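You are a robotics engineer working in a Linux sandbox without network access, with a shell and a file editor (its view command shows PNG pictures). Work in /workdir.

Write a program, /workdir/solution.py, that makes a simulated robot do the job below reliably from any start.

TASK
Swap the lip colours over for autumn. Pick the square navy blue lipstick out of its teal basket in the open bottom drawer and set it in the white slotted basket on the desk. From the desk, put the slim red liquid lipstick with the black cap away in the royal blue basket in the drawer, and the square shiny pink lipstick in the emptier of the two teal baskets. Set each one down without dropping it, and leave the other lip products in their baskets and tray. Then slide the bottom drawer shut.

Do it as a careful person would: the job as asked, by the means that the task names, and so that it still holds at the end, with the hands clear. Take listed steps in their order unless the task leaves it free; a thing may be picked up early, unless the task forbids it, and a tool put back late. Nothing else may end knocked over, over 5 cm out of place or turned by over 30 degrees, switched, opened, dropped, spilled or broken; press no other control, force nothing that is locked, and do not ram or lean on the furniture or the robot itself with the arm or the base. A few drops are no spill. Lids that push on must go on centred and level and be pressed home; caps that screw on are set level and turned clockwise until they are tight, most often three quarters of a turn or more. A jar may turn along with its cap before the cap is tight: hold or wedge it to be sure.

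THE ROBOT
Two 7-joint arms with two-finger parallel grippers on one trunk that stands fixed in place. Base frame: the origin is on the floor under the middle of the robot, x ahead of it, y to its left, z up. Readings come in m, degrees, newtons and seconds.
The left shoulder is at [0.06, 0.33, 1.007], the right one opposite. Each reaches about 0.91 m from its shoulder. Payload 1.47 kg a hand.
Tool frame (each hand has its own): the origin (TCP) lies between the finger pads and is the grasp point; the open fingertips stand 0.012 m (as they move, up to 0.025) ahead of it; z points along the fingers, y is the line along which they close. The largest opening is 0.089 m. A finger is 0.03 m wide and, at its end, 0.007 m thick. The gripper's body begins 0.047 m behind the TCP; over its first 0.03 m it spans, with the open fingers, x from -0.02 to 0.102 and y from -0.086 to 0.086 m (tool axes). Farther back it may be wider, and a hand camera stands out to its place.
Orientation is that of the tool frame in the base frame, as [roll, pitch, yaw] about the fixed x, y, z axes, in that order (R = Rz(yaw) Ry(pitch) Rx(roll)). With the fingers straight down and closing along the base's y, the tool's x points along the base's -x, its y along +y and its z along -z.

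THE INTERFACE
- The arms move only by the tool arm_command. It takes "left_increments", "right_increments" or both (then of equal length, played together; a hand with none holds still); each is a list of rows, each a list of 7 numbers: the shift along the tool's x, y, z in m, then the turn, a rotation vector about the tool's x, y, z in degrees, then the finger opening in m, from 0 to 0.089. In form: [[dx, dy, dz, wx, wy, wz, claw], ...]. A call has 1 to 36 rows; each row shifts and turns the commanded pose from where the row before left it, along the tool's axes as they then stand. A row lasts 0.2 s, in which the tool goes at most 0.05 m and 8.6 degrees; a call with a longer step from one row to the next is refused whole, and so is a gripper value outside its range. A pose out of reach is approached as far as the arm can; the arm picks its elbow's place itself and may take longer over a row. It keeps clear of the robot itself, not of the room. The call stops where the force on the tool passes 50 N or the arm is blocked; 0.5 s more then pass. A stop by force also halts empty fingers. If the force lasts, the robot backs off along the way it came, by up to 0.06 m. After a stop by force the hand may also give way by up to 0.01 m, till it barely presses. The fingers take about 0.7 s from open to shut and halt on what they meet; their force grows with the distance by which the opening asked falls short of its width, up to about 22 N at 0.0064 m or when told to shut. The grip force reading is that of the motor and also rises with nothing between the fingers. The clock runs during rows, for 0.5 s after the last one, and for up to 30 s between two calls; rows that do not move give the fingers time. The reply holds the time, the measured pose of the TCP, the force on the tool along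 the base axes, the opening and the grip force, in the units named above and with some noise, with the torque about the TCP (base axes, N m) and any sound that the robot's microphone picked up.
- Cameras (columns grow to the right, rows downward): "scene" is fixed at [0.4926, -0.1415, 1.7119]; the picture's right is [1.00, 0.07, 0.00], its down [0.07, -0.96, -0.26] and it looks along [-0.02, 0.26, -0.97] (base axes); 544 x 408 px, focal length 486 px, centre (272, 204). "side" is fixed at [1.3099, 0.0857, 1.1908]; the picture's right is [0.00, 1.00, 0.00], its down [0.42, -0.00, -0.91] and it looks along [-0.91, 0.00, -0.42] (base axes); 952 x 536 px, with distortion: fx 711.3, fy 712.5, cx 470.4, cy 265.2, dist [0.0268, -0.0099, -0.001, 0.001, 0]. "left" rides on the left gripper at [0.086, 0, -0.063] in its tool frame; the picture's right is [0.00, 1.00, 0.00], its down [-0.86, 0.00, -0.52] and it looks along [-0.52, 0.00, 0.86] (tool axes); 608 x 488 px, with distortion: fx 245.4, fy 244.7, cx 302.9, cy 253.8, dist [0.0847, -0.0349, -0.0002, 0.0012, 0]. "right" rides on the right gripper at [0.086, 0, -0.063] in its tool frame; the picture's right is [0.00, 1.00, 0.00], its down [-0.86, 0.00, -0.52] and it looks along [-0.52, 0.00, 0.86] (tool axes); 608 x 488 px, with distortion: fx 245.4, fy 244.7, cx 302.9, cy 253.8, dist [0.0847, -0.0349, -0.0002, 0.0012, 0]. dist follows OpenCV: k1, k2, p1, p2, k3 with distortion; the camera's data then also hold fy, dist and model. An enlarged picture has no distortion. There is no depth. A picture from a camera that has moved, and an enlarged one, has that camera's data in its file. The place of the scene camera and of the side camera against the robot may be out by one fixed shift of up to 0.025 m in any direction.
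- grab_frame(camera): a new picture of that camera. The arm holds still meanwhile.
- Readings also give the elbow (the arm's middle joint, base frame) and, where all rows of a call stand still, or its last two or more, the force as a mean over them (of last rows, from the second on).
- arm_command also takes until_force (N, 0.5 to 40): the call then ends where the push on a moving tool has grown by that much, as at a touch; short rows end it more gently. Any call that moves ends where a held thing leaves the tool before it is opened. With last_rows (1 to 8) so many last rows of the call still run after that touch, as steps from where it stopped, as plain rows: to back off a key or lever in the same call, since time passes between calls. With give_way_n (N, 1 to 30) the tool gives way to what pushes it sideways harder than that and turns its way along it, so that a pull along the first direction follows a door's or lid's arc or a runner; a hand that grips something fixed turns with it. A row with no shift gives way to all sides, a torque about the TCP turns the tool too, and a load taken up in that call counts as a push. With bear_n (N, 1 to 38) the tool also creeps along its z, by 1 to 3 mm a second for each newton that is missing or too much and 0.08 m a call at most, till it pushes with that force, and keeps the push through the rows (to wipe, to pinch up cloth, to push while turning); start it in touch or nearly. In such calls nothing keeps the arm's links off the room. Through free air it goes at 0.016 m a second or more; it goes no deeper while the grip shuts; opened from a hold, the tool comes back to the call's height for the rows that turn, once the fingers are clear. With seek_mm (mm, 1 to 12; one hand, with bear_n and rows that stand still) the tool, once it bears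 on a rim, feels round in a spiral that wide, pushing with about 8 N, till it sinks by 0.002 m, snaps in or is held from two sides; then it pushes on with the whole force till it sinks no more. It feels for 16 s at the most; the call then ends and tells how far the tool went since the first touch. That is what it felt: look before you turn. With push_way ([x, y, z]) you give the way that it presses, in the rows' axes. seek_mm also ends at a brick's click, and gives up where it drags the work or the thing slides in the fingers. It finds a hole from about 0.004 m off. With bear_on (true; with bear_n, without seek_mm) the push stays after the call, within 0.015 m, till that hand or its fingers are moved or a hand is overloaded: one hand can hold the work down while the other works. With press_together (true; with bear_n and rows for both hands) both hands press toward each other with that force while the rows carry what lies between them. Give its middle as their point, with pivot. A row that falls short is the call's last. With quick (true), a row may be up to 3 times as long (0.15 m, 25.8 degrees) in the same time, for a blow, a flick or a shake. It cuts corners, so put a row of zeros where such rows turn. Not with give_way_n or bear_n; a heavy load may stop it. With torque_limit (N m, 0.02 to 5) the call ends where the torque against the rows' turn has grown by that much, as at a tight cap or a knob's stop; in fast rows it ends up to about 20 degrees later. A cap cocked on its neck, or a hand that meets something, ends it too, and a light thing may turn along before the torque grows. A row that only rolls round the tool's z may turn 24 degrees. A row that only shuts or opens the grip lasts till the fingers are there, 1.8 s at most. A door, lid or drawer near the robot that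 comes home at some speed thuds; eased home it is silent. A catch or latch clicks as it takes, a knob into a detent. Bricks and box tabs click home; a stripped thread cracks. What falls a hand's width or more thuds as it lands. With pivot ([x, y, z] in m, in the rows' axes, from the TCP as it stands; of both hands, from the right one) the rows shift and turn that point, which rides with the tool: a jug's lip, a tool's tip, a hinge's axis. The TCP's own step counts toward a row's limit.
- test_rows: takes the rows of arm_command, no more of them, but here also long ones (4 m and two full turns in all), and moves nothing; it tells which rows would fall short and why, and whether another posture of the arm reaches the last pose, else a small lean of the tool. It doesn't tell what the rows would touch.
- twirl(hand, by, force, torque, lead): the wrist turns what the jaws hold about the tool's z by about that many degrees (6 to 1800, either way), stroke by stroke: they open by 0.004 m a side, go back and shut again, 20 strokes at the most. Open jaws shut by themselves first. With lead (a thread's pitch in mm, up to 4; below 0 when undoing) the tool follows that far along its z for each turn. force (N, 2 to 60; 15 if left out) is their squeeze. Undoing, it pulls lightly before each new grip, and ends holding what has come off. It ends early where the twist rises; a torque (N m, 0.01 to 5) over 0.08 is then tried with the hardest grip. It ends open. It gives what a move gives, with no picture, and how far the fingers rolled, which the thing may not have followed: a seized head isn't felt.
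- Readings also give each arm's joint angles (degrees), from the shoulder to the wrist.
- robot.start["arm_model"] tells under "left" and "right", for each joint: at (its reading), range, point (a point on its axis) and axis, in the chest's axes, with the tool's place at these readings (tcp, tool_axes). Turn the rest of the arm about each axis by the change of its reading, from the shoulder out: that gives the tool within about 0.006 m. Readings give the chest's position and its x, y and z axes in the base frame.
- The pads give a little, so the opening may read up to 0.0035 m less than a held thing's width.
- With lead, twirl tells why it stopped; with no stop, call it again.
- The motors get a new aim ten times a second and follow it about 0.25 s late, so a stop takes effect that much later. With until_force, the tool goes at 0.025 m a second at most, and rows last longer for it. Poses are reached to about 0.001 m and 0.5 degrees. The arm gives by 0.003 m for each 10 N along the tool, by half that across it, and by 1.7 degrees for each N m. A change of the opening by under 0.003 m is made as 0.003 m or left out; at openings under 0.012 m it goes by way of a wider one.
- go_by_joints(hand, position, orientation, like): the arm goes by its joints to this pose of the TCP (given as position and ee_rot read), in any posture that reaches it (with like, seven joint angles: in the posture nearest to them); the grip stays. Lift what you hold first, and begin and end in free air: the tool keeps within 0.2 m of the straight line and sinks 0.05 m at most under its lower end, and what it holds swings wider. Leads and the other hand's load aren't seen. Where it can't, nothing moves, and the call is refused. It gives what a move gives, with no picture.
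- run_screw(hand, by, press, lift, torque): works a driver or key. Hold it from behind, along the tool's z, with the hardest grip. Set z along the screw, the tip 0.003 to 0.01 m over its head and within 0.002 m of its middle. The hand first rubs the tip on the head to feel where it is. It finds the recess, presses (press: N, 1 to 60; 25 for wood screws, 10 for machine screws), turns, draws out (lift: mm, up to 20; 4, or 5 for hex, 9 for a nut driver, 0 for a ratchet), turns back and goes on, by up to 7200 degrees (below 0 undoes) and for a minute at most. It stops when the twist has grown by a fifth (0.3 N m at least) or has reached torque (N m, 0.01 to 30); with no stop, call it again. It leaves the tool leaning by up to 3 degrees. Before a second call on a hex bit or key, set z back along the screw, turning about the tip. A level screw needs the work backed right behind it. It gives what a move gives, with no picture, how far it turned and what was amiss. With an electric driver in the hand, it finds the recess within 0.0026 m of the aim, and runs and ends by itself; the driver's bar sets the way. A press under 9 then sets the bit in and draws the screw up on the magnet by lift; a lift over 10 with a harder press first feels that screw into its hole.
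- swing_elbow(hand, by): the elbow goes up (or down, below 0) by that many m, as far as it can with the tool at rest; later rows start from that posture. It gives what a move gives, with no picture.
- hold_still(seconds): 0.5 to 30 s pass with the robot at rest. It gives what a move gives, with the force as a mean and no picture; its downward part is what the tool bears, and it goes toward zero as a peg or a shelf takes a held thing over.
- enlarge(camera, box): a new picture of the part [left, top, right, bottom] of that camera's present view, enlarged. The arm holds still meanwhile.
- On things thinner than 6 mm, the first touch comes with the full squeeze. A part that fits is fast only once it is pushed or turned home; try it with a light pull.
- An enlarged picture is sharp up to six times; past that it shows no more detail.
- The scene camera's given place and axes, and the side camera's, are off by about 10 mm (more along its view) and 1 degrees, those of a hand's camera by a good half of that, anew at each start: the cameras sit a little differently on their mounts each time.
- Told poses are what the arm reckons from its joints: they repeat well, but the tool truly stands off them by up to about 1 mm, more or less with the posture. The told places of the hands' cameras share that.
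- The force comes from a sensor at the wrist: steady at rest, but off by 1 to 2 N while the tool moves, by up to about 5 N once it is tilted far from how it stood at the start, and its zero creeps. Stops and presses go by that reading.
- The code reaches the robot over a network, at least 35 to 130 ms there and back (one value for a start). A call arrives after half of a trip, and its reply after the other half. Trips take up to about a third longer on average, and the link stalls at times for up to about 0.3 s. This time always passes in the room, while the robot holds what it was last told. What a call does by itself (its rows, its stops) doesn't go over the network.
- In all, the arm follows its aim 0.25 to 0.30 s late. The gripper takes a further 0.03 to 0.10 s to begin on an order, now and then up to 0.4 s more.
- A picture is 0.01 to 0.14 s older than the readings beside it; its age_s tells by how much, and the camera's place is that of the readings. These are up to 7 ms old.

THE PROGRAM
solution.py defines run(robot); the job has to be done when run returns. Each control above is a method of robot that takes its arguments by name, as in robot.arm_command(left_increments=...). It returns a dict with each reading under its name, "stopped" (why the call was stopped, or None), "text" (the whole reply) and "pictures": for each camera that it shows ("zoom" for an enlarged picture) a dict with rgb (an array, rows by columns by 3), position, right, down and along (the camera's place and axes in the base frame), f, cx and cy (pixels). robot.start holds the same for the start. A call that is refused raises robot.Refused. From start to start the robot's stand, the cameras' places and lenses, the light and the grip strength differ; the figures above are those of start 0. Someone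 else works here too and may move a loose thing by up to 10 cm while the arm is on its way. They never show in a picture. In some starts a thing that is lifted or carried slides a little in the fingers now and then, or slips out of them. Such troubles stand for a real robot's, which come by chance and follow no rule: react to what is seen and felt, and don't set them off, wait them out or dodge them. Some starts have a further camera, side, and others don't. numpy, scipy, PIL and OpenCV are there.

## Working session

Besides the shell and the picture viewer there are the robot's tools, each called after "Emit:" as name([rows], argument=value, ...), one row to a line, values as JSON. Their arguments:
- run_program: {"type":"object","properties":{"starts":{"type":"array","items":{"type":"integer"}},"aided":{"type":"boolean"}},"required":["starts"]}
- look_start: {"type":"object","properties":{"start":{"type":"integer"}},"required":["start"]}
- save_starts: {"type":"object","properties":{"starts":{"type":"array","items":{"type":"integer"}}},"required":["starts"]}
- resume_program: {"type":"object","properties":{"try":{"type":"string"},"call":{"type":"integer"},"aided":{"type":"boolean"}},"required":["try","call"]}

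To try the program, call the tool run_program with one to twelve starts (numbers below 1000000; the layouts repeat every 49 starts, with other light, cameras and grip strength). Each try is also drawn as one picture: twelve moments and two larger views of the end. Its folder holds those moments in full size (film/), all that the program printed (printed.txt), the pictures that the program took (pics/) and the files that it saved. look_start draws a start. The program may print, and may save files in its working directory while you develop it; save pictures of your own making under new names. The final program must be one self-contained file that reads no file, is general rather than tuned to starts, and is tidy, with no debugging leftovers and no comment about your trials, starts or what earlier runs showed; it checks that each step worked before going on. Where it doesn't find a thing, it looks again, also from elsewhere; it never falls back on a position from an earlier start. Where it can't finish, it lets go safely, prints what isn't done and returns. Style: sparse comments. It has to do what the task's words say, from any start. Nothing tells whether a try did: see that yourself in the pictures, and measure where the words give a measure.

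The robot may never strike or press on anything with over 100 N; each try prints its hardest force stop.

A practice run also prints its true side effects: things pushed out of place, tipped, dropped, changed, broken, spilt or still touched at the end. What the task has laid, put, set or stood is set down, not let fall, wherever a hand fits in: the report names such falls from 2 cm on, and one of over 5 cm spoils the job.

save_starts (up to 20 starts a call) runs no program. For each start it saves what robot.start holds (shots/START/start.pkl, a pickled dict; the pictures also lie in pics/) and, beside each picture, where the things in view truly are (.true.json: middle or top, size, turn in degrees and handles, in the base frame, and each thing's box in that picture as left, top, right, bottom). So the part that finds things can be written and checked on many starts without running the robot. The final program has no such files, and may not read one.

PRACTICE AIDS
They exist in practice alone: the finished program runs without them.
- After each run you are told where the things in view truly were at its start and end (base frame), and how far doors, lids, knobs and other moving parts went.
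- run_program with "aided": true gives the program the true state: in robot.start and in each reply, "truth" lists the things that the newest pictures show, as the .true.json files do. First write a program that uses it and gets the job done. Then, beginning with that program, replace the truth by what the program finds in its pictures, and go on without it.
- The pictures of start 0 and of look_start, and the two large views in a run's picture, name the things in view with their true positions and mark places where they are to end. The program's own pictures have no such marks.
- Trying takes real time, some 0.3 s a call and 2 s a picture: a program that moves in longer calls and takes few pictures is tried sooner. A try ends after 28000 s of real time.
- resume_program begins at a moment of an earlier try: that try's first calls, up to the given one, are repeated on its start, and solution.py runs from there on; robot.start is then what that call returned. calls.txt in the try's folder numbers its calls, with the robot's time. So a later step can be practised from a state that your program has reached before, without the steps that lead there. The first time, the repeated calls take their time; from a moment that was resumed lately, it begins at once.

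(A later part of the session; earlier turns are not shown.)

Emit:
run_program(starts=[478924,600150,786996,111452,676026,496244,799018,287757,686598,946019,277903,97429])

```text
start 478924: the program ran to its end; ended at 211 s after 76 calls; force stops 0; side effects: none; picture: runs/027_start478924/film.png
truly, at the start (base frame, m): navy-cased mocha lipstick middle [0.509, -0.098, 0.74], turned 163.0 degrees; white basket top [0.72, 0.2, 0.722], turned -90.0 degrees; red liquid lipstick middle [0.51, 0.156, 0.728], turned 180.0 degrees; blue basket top [0.543, -0.247, 0.73], turned 179.0 degrees; pink-cased rose lipstick middle [0.58, 0.16, 0.735], turned 180.0 degrees; nudes basket top [0.532, -0.083, 0.73], turned -179.0 degrees; lip drawer middle [0.6, -0.183, 0.747], slid to 0.32 (shut 0.0, open 0.32); pink-cased rose lipstick cap middle [0.58, 0.16, 0.767], turned 180.0 degrees; beige concealer middle [0.51, -0.398, 0.928], turned 180.0 degrees; bronzer compact lid middle [0.585, -0.38, 0.93], turned to -0.0 degrees (shut 0.0, open 125.0); bronzer compact middle [0.585, -0.38, 0.924], turned 180.0 degrees; red liquid lipstick cap middle [0.51, 0.136, 0.728], turned 180.0 degrees; navy-cased mocha lipstick cap middle [0.499, -0.13, 0.74], turned 163.0 degrees; teal-cased black mascara middle [0.525, -0.401, 0.832], turned 180.0 degrees; blue basket middle [0.543, -0.247, 0.756], turned 179.0 degrees; white basket middle [0.72, 0.2, 0.748], turned -90.0 degrees
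truly, at the end (base frame, m): navy-cased mocha lipstick middle [0.702, 0.199, 0.732], turned -90.0 degrees; white basket top [0.721, 0.2, 0.722], turned -90.0 degrees; red liquid lipstick middle [0.551, -0.551, 0.747], turned 176.0 degrees; pink-cased rose lipstick middle [0.533, -0.411, 0.745], turned -179.0 degrees; lip drawer middle [0.6, -0.503, 0.747], slid to 0.0 (shut 0.0, open 0.32); beige concealer middle [0.51, -0.398, 0.928], turned 180.0 degrees; hand mirror middle [0.6, -0.47, 1.026], turned -172.0 degrees; bronzer compact lid middle [0.585, -0.38, 0.93], turned to -0.0 degrees (shut 0.0, open 125.0); face drawer middle [0.6, -0.503, 0.939], slid to 0.0 (shut 0.0, open 0.32); comb middle [0.6, -0.62, 1.022], turned 174.0 degrees; pink-cased rose lipstick cap middle [0.533, -0.411, 0.777], turned -179.0 degrees; eye drawer middle [0.6, -0.503, 0.843], slid to 0.0 (shut 0.0, open 0.32)
truly, parts that move: lip drawer slides from 0 (shut) to 320 (open) mm: 320 at the start, -0 to 320 on the way, 0 at the end; bronzer compact lid turns from 0 (shut) to 125 (open) degrees: -0 at the start, -0 to -0 on the way, -0 at the end; face drawer slides from 0 (shut) to 320 (open) mm: 0 at the start, 0 to 0 on the way, 0 at the end; eye drawer slides from 0 (shut) to 320 (open) mm: 0 at the start, 0 to 0 on the way, 0 at the end; clear-capped taupe lipstick sleeve turns from 0 (shut) to 540 (open) degrees: 0 at the start, 0 to 0 on the way, 0 at the end; green eyeshadow palette lid turns from 0 (shut) to 125 (open) degrees: -0 at the start, -0 to -0 on the way, -0 at the end

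start 600150: the program ran to its end; ended at 216 s after 76 calls; force stops 0; side effects: none; picture: runs/027_start600150/film.png
truly, at the start (base frame, m): navy-cased mocha lipstick middle [0.509, -0.098, 0.74], turned 163.0 degrees; white basket top [0.72, 0.2, 0.722], turned -90.0 degrees; red liquid lipstick middle [0.51, 0.156, 0.728], turned 180.0 degrees; blue basket top [0.543, -0.247, 0.73], turned 179.0 degrees; pink-cased rose lipstick middle [0.58, 0.16, 0.735], turned 180.0 degrees; nudes basket top [0.532, -0.083, 0.73], turned -179.0 degrees; lip drawer middle [0.6, -0.183, 0.747], slid to 0.32 (shut 0.0, open 0.32); beige concealer middle [0.51, -0.398, 0.928], turned 180.0 degrees; bronzer compact lid middle [0.585, -0.38, 0.93], turned to -0.0 degrees (shut 0.0, open 125.0); beige concealer cap middle [0.51, -0.419, 0.928], turned 180.0 degrees; teal-cased black mascara middle [0.525, -0.401, 0.832], turned 180.0 degrees; nude lip liner middle [0.498, -0.415, 0.828], turned 180.0 degrees; hand mirror middle [0.6, -0.47, 1.026], turned -172.0 degrees; blue basket middle [0.543, -0.247, 0.756], turned 179.0 degrees; copper lip gloss middle [0.518, -0.237, 0.738], turned 177.0 degrees; copper lip gloss cap middle [0.517, -0.258, 0.738], turned 177.0 degrees
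truly, at the end (base frame, m): navy-cased mocha lipstick middle [0.706, 0.199, 0.732], turned -89.0 degrees; white basket top [0.72, 0.2, 0.722], turned -90.0 degrees; red liquid lipstick middle [0.55, -0.552, 0.747], turned 175.0 degrees; pink-cased rose lipstick middle [0.532, -0.411, 0.745], turned -179.0 degrees; lip drawer middle [0.6, -0.503, 0.747], slid to 0.0 (shut 0.0, open 0.32); beige concealer middle [0.51, -0.398, 0.928], turned 180.0 degrees; beige concealer cap middle [0.51, -0.419, 0.928], turned 180.0 degrees; hand mirror middle [0.6, -0.47, 1.026], turned -172.0 degrees; nude lip liner middle [0.498, -0.415, 0.828], turned 180.0 degrees; face drawer middle [0.6, -0.503, 0.939], slid to 0.0 (shut 0.0, open 0.32); teal-cased black mascara middle [0.525, -0.401, 0.832], turned 180.0 degrees; comb middle [0.6, -0.62, 1.022], turned 174.0 degrees; pink-cased rose lipstick cap middle [0.532, -0.411, 0.777], turned -179.0 degrees; eye drawer middle [0.6, -0.503, 0.843], slid to 0.0 (shut 0.0, open 0.32)
truly, parts that move: lip drawer slides from 0 (shut) to 320 (open) mm: 320 at the start, -0 to 320 on the way, 0 at the end; bronzer compact lid turns from 0 (shut) to 125 (open) degrees: -0 at the start, -0 to -0 on the way, -0 at the end; blush compact lid turns from 0 (shut) to 125 (open) degrees: -0 at the start, -0 to -0 on the way, -0 at the end; face drawer slides from 0 (shut) to 320 (open) mm: 0 at the start, 0 to 0 on the way, 0 at the end; eye drawer slides from 0 (shut) to 320 (open) mm: 0 at the start, 0 to 0 on the way, 0 at the end; clear-capped taupe lipstick sleeve turns from 0 (shut) to 540 (open) degrees: 0 at the start, 0 to 0 on the way, 0 at the end; green eyeshadow palette lid turns from 0 (shut) to 125 (open) degrees: -0 at the start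, -0 to -0 on the way, -0 at the end

start 786996: the program ran to its end; ended at 208 s after 76 calls; force stops 0; side effects: none; picture: runs/027_start786996/film.png
truly, at the start (base frame, m): navy-cased mocha lipstick middle [0.509, -0.098, 0.74], turned 163.0 degrees; white basket top [0.72, 0.2, 0.722], turned -90.0 degrees; red liquid lipstick middle [0.51, 0.156, 0.728], turned 180.0 degrees; blue basket top [0.543, -0.247, 0.73], turned 179.0 degrees; pink-cased rose lipstick middle [0.58, 0.16, 0.735], turned 180.0 degrees; nudes basket top [0.532, -0.083, 0.73], turned -179.0 degrees; lip drawer middle [0.6, -0.183, 0.747], slid to 0.32 (shut 0.0, open 0.32); bronzer compact lid middle [0.585, -0.38, 0.93], turned to -0.0 degrees (shut 0.0, open 125.0); teal-cased black mascara middle [0.525, -0.401, 0.832], turned 180.0 degrees; blue basket middle [0.543, -0.247, 0.756], turned 179.0 degrees; pink-cased rose lipstick cap middle [0.58, 0.16, 0.767], turned 180.0 degrees; nude lip liner middle [0.498, -0.415, 0.828], turned 180.0 degrees; copper lip gloss middle [0.518, -0.237, 0.738], turned 177.0 degrees; plum liquid lipstick middle [0.539, -0.237, 0.738], turned 177.0 degrees; black-cased dark red lipstick middle [0.563, -0.225, 0.739], turned 177.0 degrees; copper lip gloss cap middle [0.517, -0.258, 0.738], turned 177.0 degrees
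truly, at the end (base frame, m): navy-cased mocha lipstick middle [0.703, 0.2, 0.732], turned -90.0 degrees; white basket top [0.72, 0.2, 0.722], turned -90.0 degrees; red liquid lipstick middle [0.544, -0.552, 0.738], turned 178.0 degrees; pink-cased rose lipstick middle [0.532, -0.412, 0.745], turned -179.0 degrees; lip drawer middle [0.6, -0.503, 0.747], slid to 0.0 (shut 0.0, open 0.32); hand mirror middle [0.6, -0.47, 1.026], turned -172.0 degrees; bronzer compact lid middle [0.585, -0.38, 0.93], turned to -0.0 degrees (shut 0.0, open 125.0); face drawer middle [0.6, -0.503, 0.939], slid to 0.0 (shut 0.0, open 0.32); comb middle [0.6, -0.62, 1.022], turned 174.0 degrees; pink-cased rose lipstick cap middle [0.532, -0.412, 0.777], turned -179.0 degrees; eye drawer middle [0.6, -0.503, 0.843], slid to 0.0 (shut 0.0, open 0.32); blush compact lid middle [0.675, -0.38, 0.93], turned to -0.0 degrees (shut 0.0, open 125.0)
truly, parts that move: lip drawer slides from 0 (shut) to 320 (open) mm: 320 at the start, -0 to 320 on the way, 0 at the end; bronzer compact lid turns from 0 (shut) to 125 (open) degrees: -0 at the start, -0 to -0 on the way, -0 at the end; blush compact lid turns from 0 (shut) to 125 (open) degrees: -0 at the start, -0 to -0 on the way, -0 at the end; pressed foundation compact lid turns from 0 (shut) to 125 (open) degrees: -0 at the start, -0 to -0 on the way, -0 at the end; face drawer slides from 0 (shut) to 320 (open) mm: 0 at the start, 0 to 0 on the way, 0 at the end; clear-capped taupe lipstick sleeve turns from 0 (shut) to 540 (open) degrees: 0 at the start, 0 to 0 on the way, 0 at the end; green eyeshadow palette lid turns from 0 (shut) to 125 (open) degrees: -0 at the start, -0 to -0 on the way, -0 at the end; eye drawer slides from 0 (shut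) to 320 (open) mm: 0 at the start, 0 to 0 on the way, 0 at the end

start 111452: the program ran to its end; ended at 207 s after 74 calls; force stops 0; side effects: none; picture: runs/027_start111452/film.png
truly, at the start (base frame, m): navy-cased mocha lipstick middle [0.609, -0.098, 0.74], turned 163.0 degrees; white basket top [0.82, 0.2, 0.722], turned -90.0 degrees; red liquid lipstick middle [0.61, 0.156, 0.728], turned 180.0 degrees; blue basket top [0.643, -0.247, 0.73], turned 179.0 degrees; pink-cased rose lipstick middle [0.68, 0.16, 0.735], turned 180.0 degrees; nudes basket top [0.632, -0.083, 0.73], turned -179.0 degrees; lip drawer middle [0.7, -0.183, 0.747], slid to 0.32 (shut 0.0, open 0.32); pink-cased rose lipstick cap middle [0.68, 0.16, 0.767], turned 180.0 degrees; red liquid lipstick cap middle [0.61, 0.136, 0.728], turned 180.0 degrees; navy-cased mocha lipstick cap middle [0.599, -0.13, 0.74], turned 163.0 degrees; bronze-cased brown lipstick cap middle [0.631, -0.023, 0.739], turned 91.0 degrees; nudes basket middle [0.632, -0.083, 0.756], turned -179.0 degrees; copper lip gloss middle [0.618, -0.237, 0.738], turned 177.0 degrees; slim gold-cased sand lipstick cap middle [0.624, -0.041, 0.737], turned 88.0 degrees; bronze-cased brown lipstick middle [0.661, -0.022, 0.739], turned 91.0 degrees; blue basket middle [0.643, -0.247, 0.756], turned 179.0 degrees
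truly, at the end (base frame, m): navy-cased mocha lipstick middle [0.804, 0.201, 0.732], turned -90.0 degrees; white basket top [0.82, 0.2, 0.722], turned -90.0 degrees; red liquid lipstick middle [0.648, -0.551, 0.747], turned 176.0 degrees; pink-cased rose lipstick middle [0.624, -0.411, 0.745], turned -179.0 degrees; lip drawer middle [0.7, -0.503, 0.747], slid to 0.0 (shut 0.0, open 0.32); hand mirror middle [0.7, -0.47, 1.026], turned -172.0 degrees
truly, parts that move: lip drawer slides from 0 (shut) to 320 (open) mm: 320 at the start, -0 to 320 on the way, 0 at the end; clear-capped taupe lipstick sleeve turns from 0 (shut) to 540 (open) degrees: 0 at the start, 0 to 0 on the way, 0 at the end; green eyeshadow palette lid turns from 0 (shut) to 125 (open) degrees: -0 at the start, -0 to -0 on the way, -0 at the end

start 676026: the program ran to its end; ended at 205 s after 74 calls; force stops 0; side effects: none; picture: runs/027_start676026/film.png
truly, at the start (base frame, m): navy-cased mocha lipstick middle [0.609, -0.098, 0.74], turned 163.0 degrees; white basket top [0.82, 0.2, 0.722], turned -90.0 degrees; red liquid lipstick middle [0.61, 0.156, 0.728], turned 180.0 degrees; blue basket top [0.643, -0.247, 0.73], turned 179.0 degrees; pink-cased rose lipstick middle [0.68, 0.16, 0.735], turned 180.0 degrees; nudes basket top [0.632, -0.083, 0.73], turned -179.0 degrees; lip drawer middle [0.7, -0.183, 0.747], slid to 0.32 (shut 0.0, open 0.32); bronzer compact lid middle [0.685, -0.38, 0.93], turned to -0.0 degrees (shut 0.0, open 125.0); teal-cased black mascara middle [0.625, -0.401, 0.832], turned 180.0 degrees; blue basket middle [0.643, -0.247, 0.756], turned 179.0 degrees; copper lip gloss middle [0.618, -0.237, 0.738], turned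 177.0 degrees; copper lip gloss cap middle [0.617, -0.258, 0.738], turned 177.0 degrees; plum liquid lipstick middle [0.639, -0.237, 0.738], turned 177.0 degrees; plum liquid lipstick cap middle [0.638, -0.259, 0.738], turned 177.0 degrees; navy-cased mocha lipstick cap middle [0.599, -0.13, 0.74], turned 163.0 degrees; hand mirror middle [0.7, -0.47, 1.026], turned -172.0 degrees
truly, at the end (base frame, m): navy-cased mocha lipstick middle [0.805, 0.2, 0.732], turned -90.0 degrees; white basket top [0.821, 0.2, 0.722], turned -90.0 degrees; red liquid lipstick middle [0.648, -0.552, 0.747], turned 176.0 degrees; pink-cased rose lipstick middle [0.632, -0.411, 0.745], turned 91.0 degrees; nudes basket top [0.631, -0.403, 0.73], turned -179.0 degrees; lip drawer middle [0.7, -0.503, 0.747], slid to -0.0 (shut 0.0, open 0.32); hand mirror middle [0.7, -0.47, 1.026], turned -172.0 degrees
truly, parts that move: lip drawer slides from 0 (shut) to 320 (open) mm: 320 at the start, -0 to 320 on the way, -0 at the end; bronzer compact lid turns from 0 (shut) to 125 (open) degrees: -0 at the start, -0 to -0 on the way, -0 at the end; clear-capped taupe lipstick sleeve turns from 0 (shut) to 540 (open) degrees: 0 at the start, 0 to 0 on the way, 0 at the end; green eyeshadow palette lid turns from 0 (shut) to 125 (open) degrees: -0 at the start, -0 to -0 on the way, -0 at the end

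start 496244: the program ran to its end; ended at 208 s after 75 calls; force stops 0; side effects: none; picture: runs/027_start496244/film.png
truly, at the start (base frame, m): navy-cased mocha lipstick middle [0.459, -0.098, 0.74], turned 163.0 degrees; white basket top [0.67, 0.2, 0.722], turned -90.0 degrees; red liquid lipstick middle [0.46, 0.156, 0.728], turned 180.0 degrees; blue basket top [0.493, -0.247, 0.73], turned 179.0 degrees; pink-cased rose lipstick middle [0.53, 0.16, 0.735], turned 180.0 degrees; nudes basket top [0.482, -0.082, 0.73], turned -179.0 degrees; lip drawer middle [0.55, -0.183, 0.747], slid to 0.32 (shut 0.0, open 0.32); bronzer compact lid middle [0.535, -0.38, 0.93], turned to -0.0 degrees (shut 0.0, open 125.0); blue basket middle [0.493, -0.247, 0.756], turned 179.0 degrees; blush compact lid middle [0.625, -0.38, 0.93], turned to -0.0 degrees (shut 0.0, open 125.0); teal-cased black mascara middle [0.475, -0.401, 0.832], turned 180.0 degrees; copper lip gloss middle [0.468, -0.237, 0.738], turned 177.0 degrees; plum liquid lipstick middle [0.489, -0.237, 0.738], turned 177.0 degrees; gold-cased chestnut lipstick middle [0.569, -0.199, 0.757], turned 177.0 degrees; black-cased dark red lipstick middle [0.513, -0.225, 0.739], turned 177.0 degrees; gold-cased chestnut lipstick cap middle [0.567, -0.24, 0.757], turned 177.0 degrees
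truly, at the end (base frame, m): navy-cased mocha lipstick middle [0.655, 0.2, 0.732], turned -90.0 degrees; white basket top [0.671, 0.2, 0.722], turned -90.0 degrees; red liquid lipstick middle [0.478, -0.551, 0.738], turned 178.0 degrees; pink-cased rose lipstick middle [0.474, -0.412, 0.745], turned -180.0 degrees; nudes basket top [0.482, -0.403, 0.73], turned -179.0 degrees; lip drawer middle [0.55, -0.503, 0.747], slid to -0.0 (shut 0.0, open 0.32); hand mirror middle [0.55, -0.47, 1.026], turned -172.0 degrees; bronzer compact lid middle [0.535, -0.38, 0.93], turned to -0.0 degrees (shut 0.0, open 125.0); face drawer middle [0.55, -0.503, 0.939], slid to 0.0 (shut 0.0, open 0.32); comb middle [0.55, -0.62, 1.022], turned 174.0 degrees; blush compact lid middle [0.625, -0.38, 0.93], turned to -0.0 degrees (shut 0.0, open 125.0); pink-cased rose lipstick cap middle [0.474, -0.412, 0.777], turned -180.0 degrees; violet-cased blue mascara cap middle [0.449, -0.597, 0.833], turned -179.0 degrees; eye drawer middle [0.55, -0.503, 0.843], slid to 0.0 (shut 0.0, open 0.32); green liquid eyeshadow cap middle [0.474, -0.596, 0.832], turned 177.0 degrees; green basket middle [0.602, -0.6, 0.948], turned -179.0 degrees
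truly, parts that move: lip drawer slides from 0 (shut) to 320 (open) mm: 320 at the start, -0 to 320 on the way, -0 at the end; bronzer compact lid turns from 0 (shut) to 125 (open) degrees: -0 at the start, -0 to -0 on the way, -0 at the end; blush compact lid turns from 0 (shut) to 125 (open) degrees: -0 at the start, -0 to -0 on the way, -0 at the end; pressed foundation compact lid turns from 0 (shut) to 125 (open) degrees: -0 at the start, -0 to -0 on the way, -0 at the end; face drawer slides from 0 (shut) to 320 (open) mm: 0 at the start, 0 to 0 on the way, 0 at the end; clear-capped taupe lipstick sleeve turns from 0 (shut) to 540 (open) degrees: 0 at the start, 0 to 0 on the way, 0 at the end; green eyeshadow palette lid turns from 0 (shut) to 125 (open) degrees: -0 at the start, -0 to -0 on the way, -0 at the end; eye drawer slides from 0 (shut) to 320 (open) mm: 0 at the start, 0 to 0 on the way, 0 at the end

start 799018: the program ran to its end; ended at 206 s after 74 calls; force stops 0; side effects: none; picture: runs/027_start799018/film.png
truly, at the start (base frame, m): navy-cased mocha lipstick middle [0.509, 0.002, 0.74], turned 163.0 degrees; white basket top [0.72, 0.3, 0.722], turned -90.0 degrees; red liquid lipstick middle [0.51, 0.256, 0.728], turned 180.0 degrees; blue basket top [0.543, -0.147, 0.73], turned 179.0 degrees; pink-cased rose lipstick middle [0.58, 0.26, 0.735], turned 180.0 degrees; nudes basket top [0.532, 0.017, 0.73], turned -179.0 degrees; lip drawer middle [0.6, -0.083, 0.747], slid to 0.32 (shut 0.0, open 0.32); beige concealer middle [0.51, -0.298, 0.928], turned 180.0 degrees; bronzer compact lid middle [0.585, -0.28, 0.93], turned to -0.0 degrees (shut 0.0, open 125.0); navy-cased mocha lipstick cap middle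 [0.499, -0.03, 0.74], turned 163.0 degrees; pink-cased rose lipstick cap middle [0.58, 0.26, 0.767], turned 180.0 degrees; blue basket middle [0.543, -0.147, 0.756], turned 179.0 degrees; copper lip gloss middle [0.518, -0.137, 0.738], turned 177.0 degrees; plum liquid lipstick middle [0.539, -0.137, 0.738], turned 177.0 degrees; teal-cased black mascara middle [0.525, -0.301, 0.832], turned 180.0 degrees; nudes basket middle [0.532, 0.017, 0.756], turned -179.0 degrees
truly, at the end (base frame, m): navy-cased mocha lipstick middle [0.72, 0.299, 0.732], turned -90.0 degrees; white basket top [0.72, 0.3, 0.722], turned -90.0 degrees; red liquid lipstick middle [0.532, -0.448, 0.746], turned 177.0 degrees; pink-cased rose lipstick middle [0.531, -0.302, 0.745], turned -179.0 degrees; lip drawer middle [0.6, -0.403, 0.747], slid to 0.0 (shut 0.0, open 0.32); hand mirror middle [0.6, -0.37, 1.026], turned -172.0 degrees; beige concealer middle [0.51, -0.298, 0.928], turned 180.0 degrees; comb middle [0.6, -0.52, 1.022], turned 174.0 degrees; face drawer middle [0.6, -0.403, 0.939], slid to 0.0 (shut 0.0, open 0.32); bronzer compact lid middle [0.585, -0.28, 0.93], turned to -0.0 degrees (shut 0.0, open 125.0); eye drawer middle [0.6, -0.403, 0.843], slid to 0.0 (shut 0.0, open 0.32); pink-cased rose lipstick cap middle [0.531, -0.302, 0.777], turned -179.0 degrees
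truly, parts that move: lip drawer slides from 0 (shut) to 320 (open) mm: 320 at the start, -0 to 320 on the way, 0 at the end; bronzer compact lid turns from 0 (shut) to 125 (open) degrees: -0 at the start, -0 to -0 on the way, -0 at the end; blush compact lid turns from 0 (shut) to 125 (open) degrees: -0 at the start, -0 to -0 on the way, -0 at the end; face drawer slides from 0 (shut) to 320 (open) mm: 0 at the start, 0 to 0 on the way, 0 at the end; eye drawer slides from 0 (shut) to 320 (open) mm: 0 at the start, 0 to 0 on the way, 0 at the end; clear-capped taupe lipstick sleeve turns from 0 (shut) to 540 (open) degrees: 0 at the start, 0 to 0 on the way, 0 at the end; green eyeshadow palette lid turns from 0 (shut) to 125 (open) degrees: -0 at the start, -0 to -0 on the way, -0 at the end

start 287757: the program ran to its end; ended at 236 s after 86 calls; force stops 0; side effects: none; picture: runs/027_start287757/film.png
truly, at the start (base frame, m): navy-cased mocha lipstick middle [0.459, -0.098, 0.74], turned 163.0 degrees; white basket top [0.67, 0.2, 0.722], turned -90.0 degrees; red liquid lipstick middle [0.46, 0.156, 0.728], turned 180.0 degrees; blue basket top [0.493, -0.247, 0.73], turned 179.0 degrees; pink-cased rose lipstick middle [0.53, 0.16, 0.735], turned 180.0 degrees; nudes basket top [0.482, -0.082, 0.73], turned -179.0 degrees; lip drawer middle [0.55, -0.183, 0.747], slid to 0.32 (shut 0.0, open 0.32); bronzer compact lid middle [0.535, -0.38, 0.93], turned to -0.0 degrees (shut 0.0, open 125.0); beige concealer middle [0.46, -0.398, 0.928], turned 180.0 degrees; bronzer compact middle [0.535, -0.38, 0.924], turned 180.0 degrees; blush compact lid middle [0.625, -0.38, 0.93], turned to -0.0 degrees (shut 0.0, open 125.0);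 blush compact middle [0.625, -0.38, 0.924], turned 180.0 degrees; hand mirror middle [0.55, -0.47, 1.026], turned -172.0 degrees; teal-cased black mascara middle [0.475, -0.401, 0.832], turned 180.0 degrees; green eyeshadow palette lid middle [0.585, -0.38, 0.834], turned to -0.0 degrees (shut 0.0, open 125.0); blue basket middle [0.493, -0.247, 0.756], turned 179.0 degrees
truly, at the end (base frame, m): navy-cased mocha lipstick middle [0.67, 0.184, 0.732], turned 0.0 degrees; white basket top [0.67, 0.2, 0.722], turned -90.0 degrees; red liquid lipstick middle [0.468, -0.551, 0.738], turned 179.0 degrees; pink-cased rose lipstick middle [0.482, -0.402, 0.745], turned -179.0 degrees; lip drawer middle [0.55, -0.503, 0.747], slid to -0.0 (shut 0.0, open 0.32); hand mirror middle [0.55, -0.47, 1.026], turned -172.0 degrees; face drawer middle [0.55, -0.503, 0.939], slid to 0.0 (shut 0.0, open 0.32); contour palette lid middle [0.482, -0.61, 0.93], turned to -0.0 degrees (shut 0.0, open 125.0); comb middle [0.55, -0.62, 1.022], turned 174.0 degrees; violet-cased blue mascara middle [0.448, -0.574, 0.833], turned -179.0 degrees; green liquid eyeshadow middle [0.475, -0.578, 0.832], turned 177.0 degrees; gold liquid eyeshadow middle [0.505, -0.557, 0.832], turned -176.0 degrees; eye drawer middle [0.55, -0.503, 0.843], slid to 0.0 (shut 0.0, open 0.32); pink-cased rose lipstick cap middle [0.482, -0.402, 0.777], turned -179.0 degrees; green basket middle [0.602, -0.6, 0.948], turned -179.0 degrees; copper-cased brown mascara middle [0.53, -0.581, 0.832], turned 178.0 degrees
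truly, parts that move: lip drawer slides from 0 (shut) to 320 (open) mm: 320 at the start, -0 to 320 on the way, -0 at the end; bronzer compact lid turns from 0 (shut) to 125 (open) degrees: -0 at the start, -0 to -0 on the way, -0 at the end; blush compact lid turns from 0 (shut) to 125 (open) degrees: -0 at the start, -0 to -0 on the way, -0 at the end; green eyeshadow palette lid turns from 0 (shut) to 125 (open) degrees: -0 at the start, -0 to -0 on the way, -0 at the end; face drawer slides from 0 (shut) to 320 (open) mm: 0 at the start, 0 to 0 on the way, 0 at the end; contour palette lid turns from 0 (shut) to 125 (open) degrees: -0 at the start, -0 to -0 on the way, -0 at the end; clear-capped taupe lipstick sleeve turns from 0 (shut) to 540 (open) degrees: 0 at the start, 0 to 0 on the way, 0 at the end; eye drawer slides from 0 (shut) to 320 (open) mm: 0 at the start, 0 to 0 on the way, 0 at the end

start 686598: the program ran to its end; ended at 206 s after 74 calls; force stops 0; side effects: none; picture: runs/027_start686598/film.png
truly, at the start (base frame, m): navy-cased mocha lipstick middle [0.609, -0.098, 0.74], turned 163.0 degrees; white basket top [0.82, 0.2, 0.722], turned -90.0 degrees; red liquid lipstick middle [0.61, 0.156, 0.728], turned 180.0 degrees; blue basket top [0.643, -0.247, 0.73], turned 179.0 degrees; pink-cased rose lipstick middle [0.68, 0.16, 0.735], turned 180.0 degrees; nudes basket top [0.632, -0.083, 0.73], turned -179.0 degrees; lip drawer middle [0.7, -0.183, 0.747], slid to 0.32 (shut 0.0, open 0.32); navy-cased mocha lipstick cap middle [0.599, -0.13, 0.74], turned 163.0 degrees; bronzer compact lid middle [0.685, -0.38, 0.93], turned to -0.0 degrees (shut 0.0, open 125.0); pink-cased rose lipstick cap middle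 [0.68, 0.16, 0.767], turned 180.0 degrees; nudes basket middle [0.632, -0.083, 0.756], turned -179.0 degrees; copper lip gloss middle [0.618, -0.237, 0.738], turned 177.0 degrees; red liquid lipstick cap middle [0.61, 0.136, 0.728], turned 180.0 degrees; blue basket middle [0.643, -0.247, 0.756], turned 179.0 degrees; plum liquid lipstick middle [0.639, -0.237, 0.738], turned 177.0 degrees; copper lip gloss cap middle [0.617, -0.258, 0.738], turned 177.0 degrees
truly, at the end (base frame, m): navy-cased mocha lipstick middle [0.804, 0.199, 0.732], turned -90.0 degrees; white basket top [0.82, 0.2, 0.722], turned -90.0 degrees; red liquid lipstick middle [0.628, -0.553, 0.754], turned 167.0 degrees; pink-cased rose lipstick middle [0.633, -0.412, 0.745], turned -179.0 degrees; lip drawer middle [0.7, -0.503, 0.747], slid to -0.0 (shut 0.0, open 0.32); hand mirror middle [0.7, -0.47, 1.026], turned -172.0 degrees
truly, parts that move: lip drawer slides from 0 (shut) to 320 (open) mm: 320 at the start, -0 to 320 on the way, -0 at the end; bronzer compact lid turns from 0 (shut) to 125 (open) degrees: -0 at the start, -0 to -0 on the way, -0 at the end; clear-capped taupe lipstick sleeve turns from 0 (shut) to 540 (open) degrees: 0 at the start, 0 to 0 on the way, 0 at the end; green eyeshadow palette lid turns from 0 (shut) to 125 (open) degrees: -0 at the start, -0 to -0 on the way, -0 at the end

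start 946019: the program ran to its end; ended at 215 s after 76 calls; force stops 0; side effects: none; picture: runs/027_start946019/film.png
truly, at the start (base frame, m): navy-cased mocha lipstick middle [0.459, -0.098, 0.74], turned 163.0 degrees; white basket top [0.67, 0.2, 0.722], turned -90.0 degrees; red liquid lipstick middle [0.46, 0.156, 0.728], turned 180.0 degrees; blue basket top [0.493, -0.247, 0.73], turned 179.0 degrees; pink-cased rose lipstick middle [0.53, 0.16, 0.735], turned 180.0 degrees; nudes basket top [0.482, -0.082, 0.73], turned -179.0 degrees; lip drawer middle [0.55, -0.183, 0.747], slid to 0.32 (shut 0.0, open 0.32); pink-cased rose lipstick cap middle [0.53, 0.16, 0.767], turned 180.0 degrees; beige concealer middle [0.46, -0.398, 0.928], turned 180.0 degrees; bronzer compact lid middle [0.535, -0.38, 0.93], turned to -0.0 degrees (shut 0.0, open 125.0); bronzer compact middle [0.535, -0.38, 0.924], turned 180.0 degrees; red liquid lipstick cap middle [0.46, 0.136, 0.728], turned 180.0 degrees; beige concealer cap middle [0.46, -0.419, 0.928], turned 180.0 degrees; hand mirror middle [0.55, -0.47, 1.026], turned -172.0 degrees; white basket middle [0.67, 0.2, 0.748], turned -90.0 degrees; teal-cased black mascara middle [0.475, -0.401, 0.832], turned 180.0 degrees
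truly, at the end (base frame, m): navy-cased mocha lipstick middle [0.673, 0.211, 0.732], turned -75.0 degrees; white basket top [0.671, 0.2, 0.722], turned -90.0 degrees; red liquid lipstick middle [0.484, -0.553, 0.747], turned 176.0 degrees; pink-cased rose lipstick middle [0.483, -0.411, 0.745], turned -179.0 degrees; lip drawer middle [0.55, -0.503, 0.747], slid to -0.0 (shut 0.0, open 0.32); hand mirror middle [0.55, -0.47, 1.026], turned -172.0 degrees; beige concealer cap middle [0.46, -0.419, 0.928], turned 180.0 degrees; pressed foundation compact lid middle [0.535, -0.475, 0.93], turned to -0.0 degrees (shut 0.0, open 125.0); face drawer middle [0.55, -0.503, 0.939], slid to 0.0 (shut 0.0, open 0.32); nude lip liner middle [0.448, -0.415, 0.828], turned 180.0 degrees; teal-cased black mascara middle [0.475, -0.401, 0.832], turned 180.0 degrees; comb middle [0.55, -0.62, 1.022], turned 174.0 degrees; eye drawer middle [0.55, -0.503, 0.843], slid to 0.0 (shut 0.0, open 0.32); pink-cased rose lipstick cap middle [0.483, -0.411, 0.777], turned -179.0 degrees; nudes basket middle [0.482, -0.403, 0.756], turned -179.0 degrees; slim gold-cased sand lipstick cap middle [0.474, -0.362, 0.737], turned 88.0 degrees
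truly, parts that move: lip drawer slides from 0 (shut) to 320 (open) mm: 320 at the start, -0 to 320 on the way, -0 at the end; bronzer compact lid turns from 0 (shut) to 125 (open) degrees: -0 at the start, -0 to -0 on the way, -0 at the end; pressed foundation compact lid turns from 0 (shut) to 125 (open) degrees: -0 at the start, -0 to -0 on the way, -0 at the end; face drawer slides from 0 (shut) to 320 (open) mm: 0 at the start, 0 to 0 on the way, 0 at the end; clear-capped taupe lipstick sleeve turns from 0 (shut) to 540 (open) degrees: 0 at the start, 0 to 0 on the way, 0 at the end; green eyeshadow palette lid turns from 0 (shut) to 125 (open) degrees: -0 at the start, -0 to -0 on the way, -0 at the end; eye drawer slides from 0 (shut) to 320 (open) mm: 0 at the start, 0 to 0 on the way, 0 at the end

start 277903: the program ran to its end; ended at 208 s after 75 calls; force stops 0; side effects: none; picture: runs/027_start277903/film.png
truly, at the start (base frame, m): navy-cased mocha lipstick middle [0.509, 0.002, 0.74], turned 163.0 degrees; white basket top [0.72, 0.3, 0.722], turned -90.0 degrees; red liquid lipstick middle [0.51, 0.256, 0.728], turned 180.0 degrees; blue basket top [0.543, -0.146, 0.73], turned 179.0 degrees; pink-cased rose lipstick middle [0.58, 0.26, 0.735], turned 180.0 degrees; nudes basket top [0.532, 0.018, 0.73], turned -179.0 degrees; lip drawer middle [0.6, -0.083, 0.747], slid to 0.32 (shut 0.0, open 0.32); beige concealer middle [0.51, -0.298, 0.928], turned -180.0 degrees; bronzer compact lid middle [0.585, -0.28, 0.93], turned to -0.0 degrees (shut 0.0, open 125.0); teal-cased black mascara middle [0.525, -0.301, 0.832], turned -180.0 degrees; pink-cased rose lipstick cap middle [0.58, 0.26, 0.767], turned 180.0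 degrees; blue basket middle [0.543, -0.146, 0.756], turned 179.0 degrees; copper lip gloss middle [0.518, -0.137, 0.738], turned 177.0 degrees; navy-cased mocha lipstick cap middle [0.499, -0.03, 0.74], turned 163.0 degrees; plum liquid lipstick middle [0.539, -0.137, 0.738], turned 177.0 degrees; copper lip gloss cap middle [0.517, -0.158, 0.738], turned 177.0 degrees
truly, at the end (base frame, m): navy-cased mocha lipstick middle [0.721, 0.3, 0.732], turned -91.0 degrees; white basket top [0.721, 0.3, 0.722], turned -90.0 degrees; red liquid lipstick middle [0.532, -0.447, 0.746], turned 177.0 degrees; pink-cased rose lipstick middle [0.525, -0.302, 0.745], turned -179.0 degrees; lip drawer middle [0.6, -0.403, 0.747], slid to -0.0 (shut 0.0, open 0.32); hand mirror middle [0.6, -0.37, 1.026], turned -172.0 degrees; beige concealer middle [0.51, -0.298, 0.928], turned -180.0 degrees; comb middle [0.6, -0.52, 1.022], turned 174.0 degrees; face drawer middle [0.6, -0.403, 0.939], slid to 0.0 (shut 0.0, open 0.32); bronzer compact lid middle [0.585, -0.28, 0.93], turned to -0.0 degrees (shut 0.0, open 125.0); eye drawer middle [0.6, -0.403, 0.843], slid to 0.0 (shut 0.0, open 0.32); pink-cased rose lipstick cap middle [0.525, -0.302, 0.777], turned -179.0 degrees
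truly, parts that move: lip drawer slides from 0 (shut) to 320 (open) mm: 320 at the start, -0 to 320 on the way, -0 at the end; bronzer compact lid turns from 0 (shut) to 125 (open) degrees: -0 at the start, -0 to -0 on the way, -0 at the end; pressed foundation compact lid turns from 0 (shut) to 125 (open) degrees: -0 at the start, -0 to -0 on the way, -0 at the end; blush compact lid turns from 0 (shut) to 125 (open) degrees: -0 at the start, -0 to -0 on the way, -0 at the end; face drawer slides from 0 (shut) to 320 (open) mm: 0 at the start, 0 to 0 on the way, 0 at the end; eye drawer slides from 0 (shut) to 320 (open) mm: 0 at the start, 0 to 0 on the way, 0 at the end; clear-capped taupe lipstick sleeve turns from 0 (shut) to 540 (open) degrees: 0 at the start, 0 to 0 on the way, 0 at the end; green eyeshadow palette lid turns from 0 (shut) to 125 (open) degrees: -0 at the start, -0 to -0 on the way, -0 at the end

start 97429: the program ran to its end; ended at 212 s after 75 calls; force stops 0; side effects: none; picture: runs/027_start97429/film.png
truly, at the start (base frame, m): navy-cased mocha lipstick middle [0.459, -0.098, 0.74], turned 163.0 degrees; white basket top [0.67, 0.2, 0.722], turned -90.0 degrees; red liquid lipstick middle [0.46, 0.156, 0.728], turned 180.0 degrees; blue basket top [0.493, -0.247, 0.73], turned 179.0 degrees; pink-cased rose lipstick middle [0.53, 0.16, 0.735], turned 180.0 degrees; nudes basket top [0.482, -0.082, 0.73], turned -179.0 degrees; lip drawer middle [0.55, -0.183, 0.747], slid to 0.32 (shut 0.0, open 0.32); pink-cased rose lipstick cap middle [0.53, 0.16, 0.767], turned 180.0 degrees; beige concealer middle [0.46, -0.398, 0.928], turned 180.0 degrees; bronzer compact lid middle [0.535, -0.38, 0.93], turned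 to -0.0 degrees (shut 0.0, open 125.0); bronzer compact middle [0.535, -0.38, 0.924], turned 180.0 degrees; white basket middle [0.67, 0.2, 0.748], turned -90.0 degrees; hand mirror middle [0.55, -0.47, 1.026], turned -172.0 degrees; red liquid lipstick cap middle [0.46, 0.136, 0.728], turned 180.0 degrees; nude lip liner middle [0.448, -0.415, 0.828], turned 180.0 degrees; blush compact lid middle [0.625, -0.38, 0.93], turned to -0.0 degrees (shut 0.0, open 125.0)
truly, at the end (base frame, m): navy-cased mocha lipstick middle [0.67, 0.218, 0.732], turned -179.0 degrees; white basket top [0.67, 0.199, 0.722], turned -90.0 degrees; red liquid lipstick middle [0.472, -0.552, 0.741], turned 178.0 degrees; pink-cased rose lipstick middle [0.482, -0.412, 0.745], turned -179.0 degrees; lip drawer middle [0.55, -0.503, 0.747], slid to -0.0 (shut 0.0, open 0.32); hand mirror middle [0.55, -0.47, 1.026], turned -172.0 degrees; beige concealer middle [0.46, -0.398, 0.928], turned 180.0 degrees; face drawer middle [0.55, -0.503, 0.939], slid to 0.0 (shut 0.0, open 0.32); comb middle [0.55, -0.62, 1.022], turned 174.0 degrees; eye drawer middle [0.55, -0.503, 0.843], slid to 0.0 (shut 0.0, open 0.32); pink-cased rose lipstick cap middle [0.482, -0.412, 0.777], turned -179.0 degrees; nudes basket middle [0.482, -0.402, 0.756], turned -179.0 degrees; slim gold-cased sand lipstick cap middle [0.474, -0.36, 0.737], turned 88.0 degrees; bronze-cased brown lipstick cap middle [0.481, -0.342, 0.739], turned 91.0 degrees; copper lip gloss middle [0.453, -0.557, 0.738], turned 178.0 degrees
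truly, parts that move: lip drawer slides from 0 (shut) to 320 (open) mm: 320 at the start, -0 to 320 on the way, -0 at the end; bronzer compact lid turns from 0 (shut) to 125 (open) degrees: -0 at the start, -0 to -0 on the way, -0 at the end; blush compact lid turns from 0 (shut) to 125 (open) degrees: -0 at the start, -0 to -0 on the way, -0 at the end; green eyeshadow palette lid turns from 0 (shut) to 125 (open) degrees: -0 at the start, -0 to -0 on the way, -0 at the end; face drawer slides from 0 (shut) to 320 (open) mm: 0 at the start, 0 to 0 on the way, 0 at the end; eye drawer slides from 0 (shut) to 320 (open) mm: 0 at the start, 0 to 0 on the way, 0 at the end; clear-capped taupe lipstick sleeve turns from 0 (shut) to 540 (open) degrees: 0 at the start, 0 to 0 on the way, 0 at the end
```

```bash
cd /workdir && md5sum solution.py /tmp/final_v3.py runs/027_start287757/solution.py; cat runs/027_*/printed.txt | wc -c; awk '{printf "%s", ($4=="grab_frame")?"P":(($4=="go_by_joints")?"J":"m")} END{print ""}' runs/027_start287757/calls.txt; awk '{printf "%s", ($4=="grab_frame")?"P":(($4=="go_by_joints")?"J":"m")} END{print ""}' runs/027_start946019/calls.txt; ls runs/027_start287757/pics | grep png | tr '\n' ' '
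```

```text
d24d339eec22f426c7556510a7e03d0a  solution.py
d24d339eec22f426c7556510a7e03d0a  /tmp/final_v3.py
d24d339eec22f426c7556510a7e03d0a  runs/027_start287757/solution.py
0
mJmJmPmPmPmPmPmPmPmPmmmmmmPmmmmmPmPmPmmmmmPmmmmmPmmPmPmPmPmPmPmmmmPmmmmmPmJmmmmmmmmmmJ
mJmJmPmPmPmPmPmPmPmPmmmmmPmmmmmPmPmPmmmmmPmmmmmPmPmPmmmmPmmmmmPmJmmmmmmmmmmJ
000_left.png 000_right.png 000_scene.png 000_side.png 008_left.png 010_left.png 012_left.png 015_left.png 018_left.png 020_left.png 023_left.png 025_left.png 035_left.png 043_left.png 046_left.png 048_left.png 057_left.png 064_left.png 068_left.png 070_left.png 072_left.png 075_left.png 078_left.png 080_left.png 086_left.png 093_left.png 
```

View /workdir/runs/027_start287757/film.png

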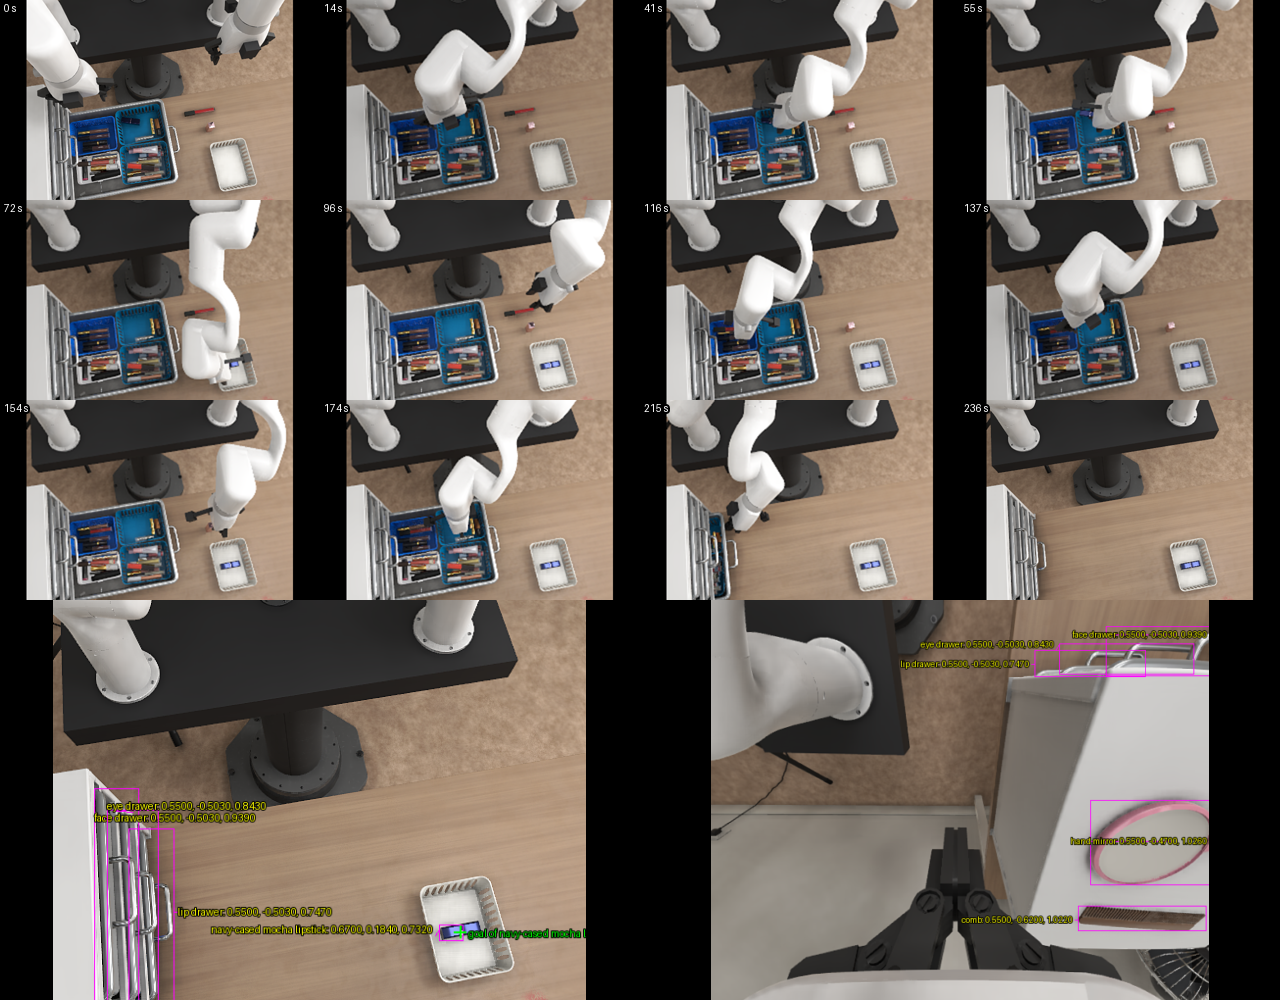

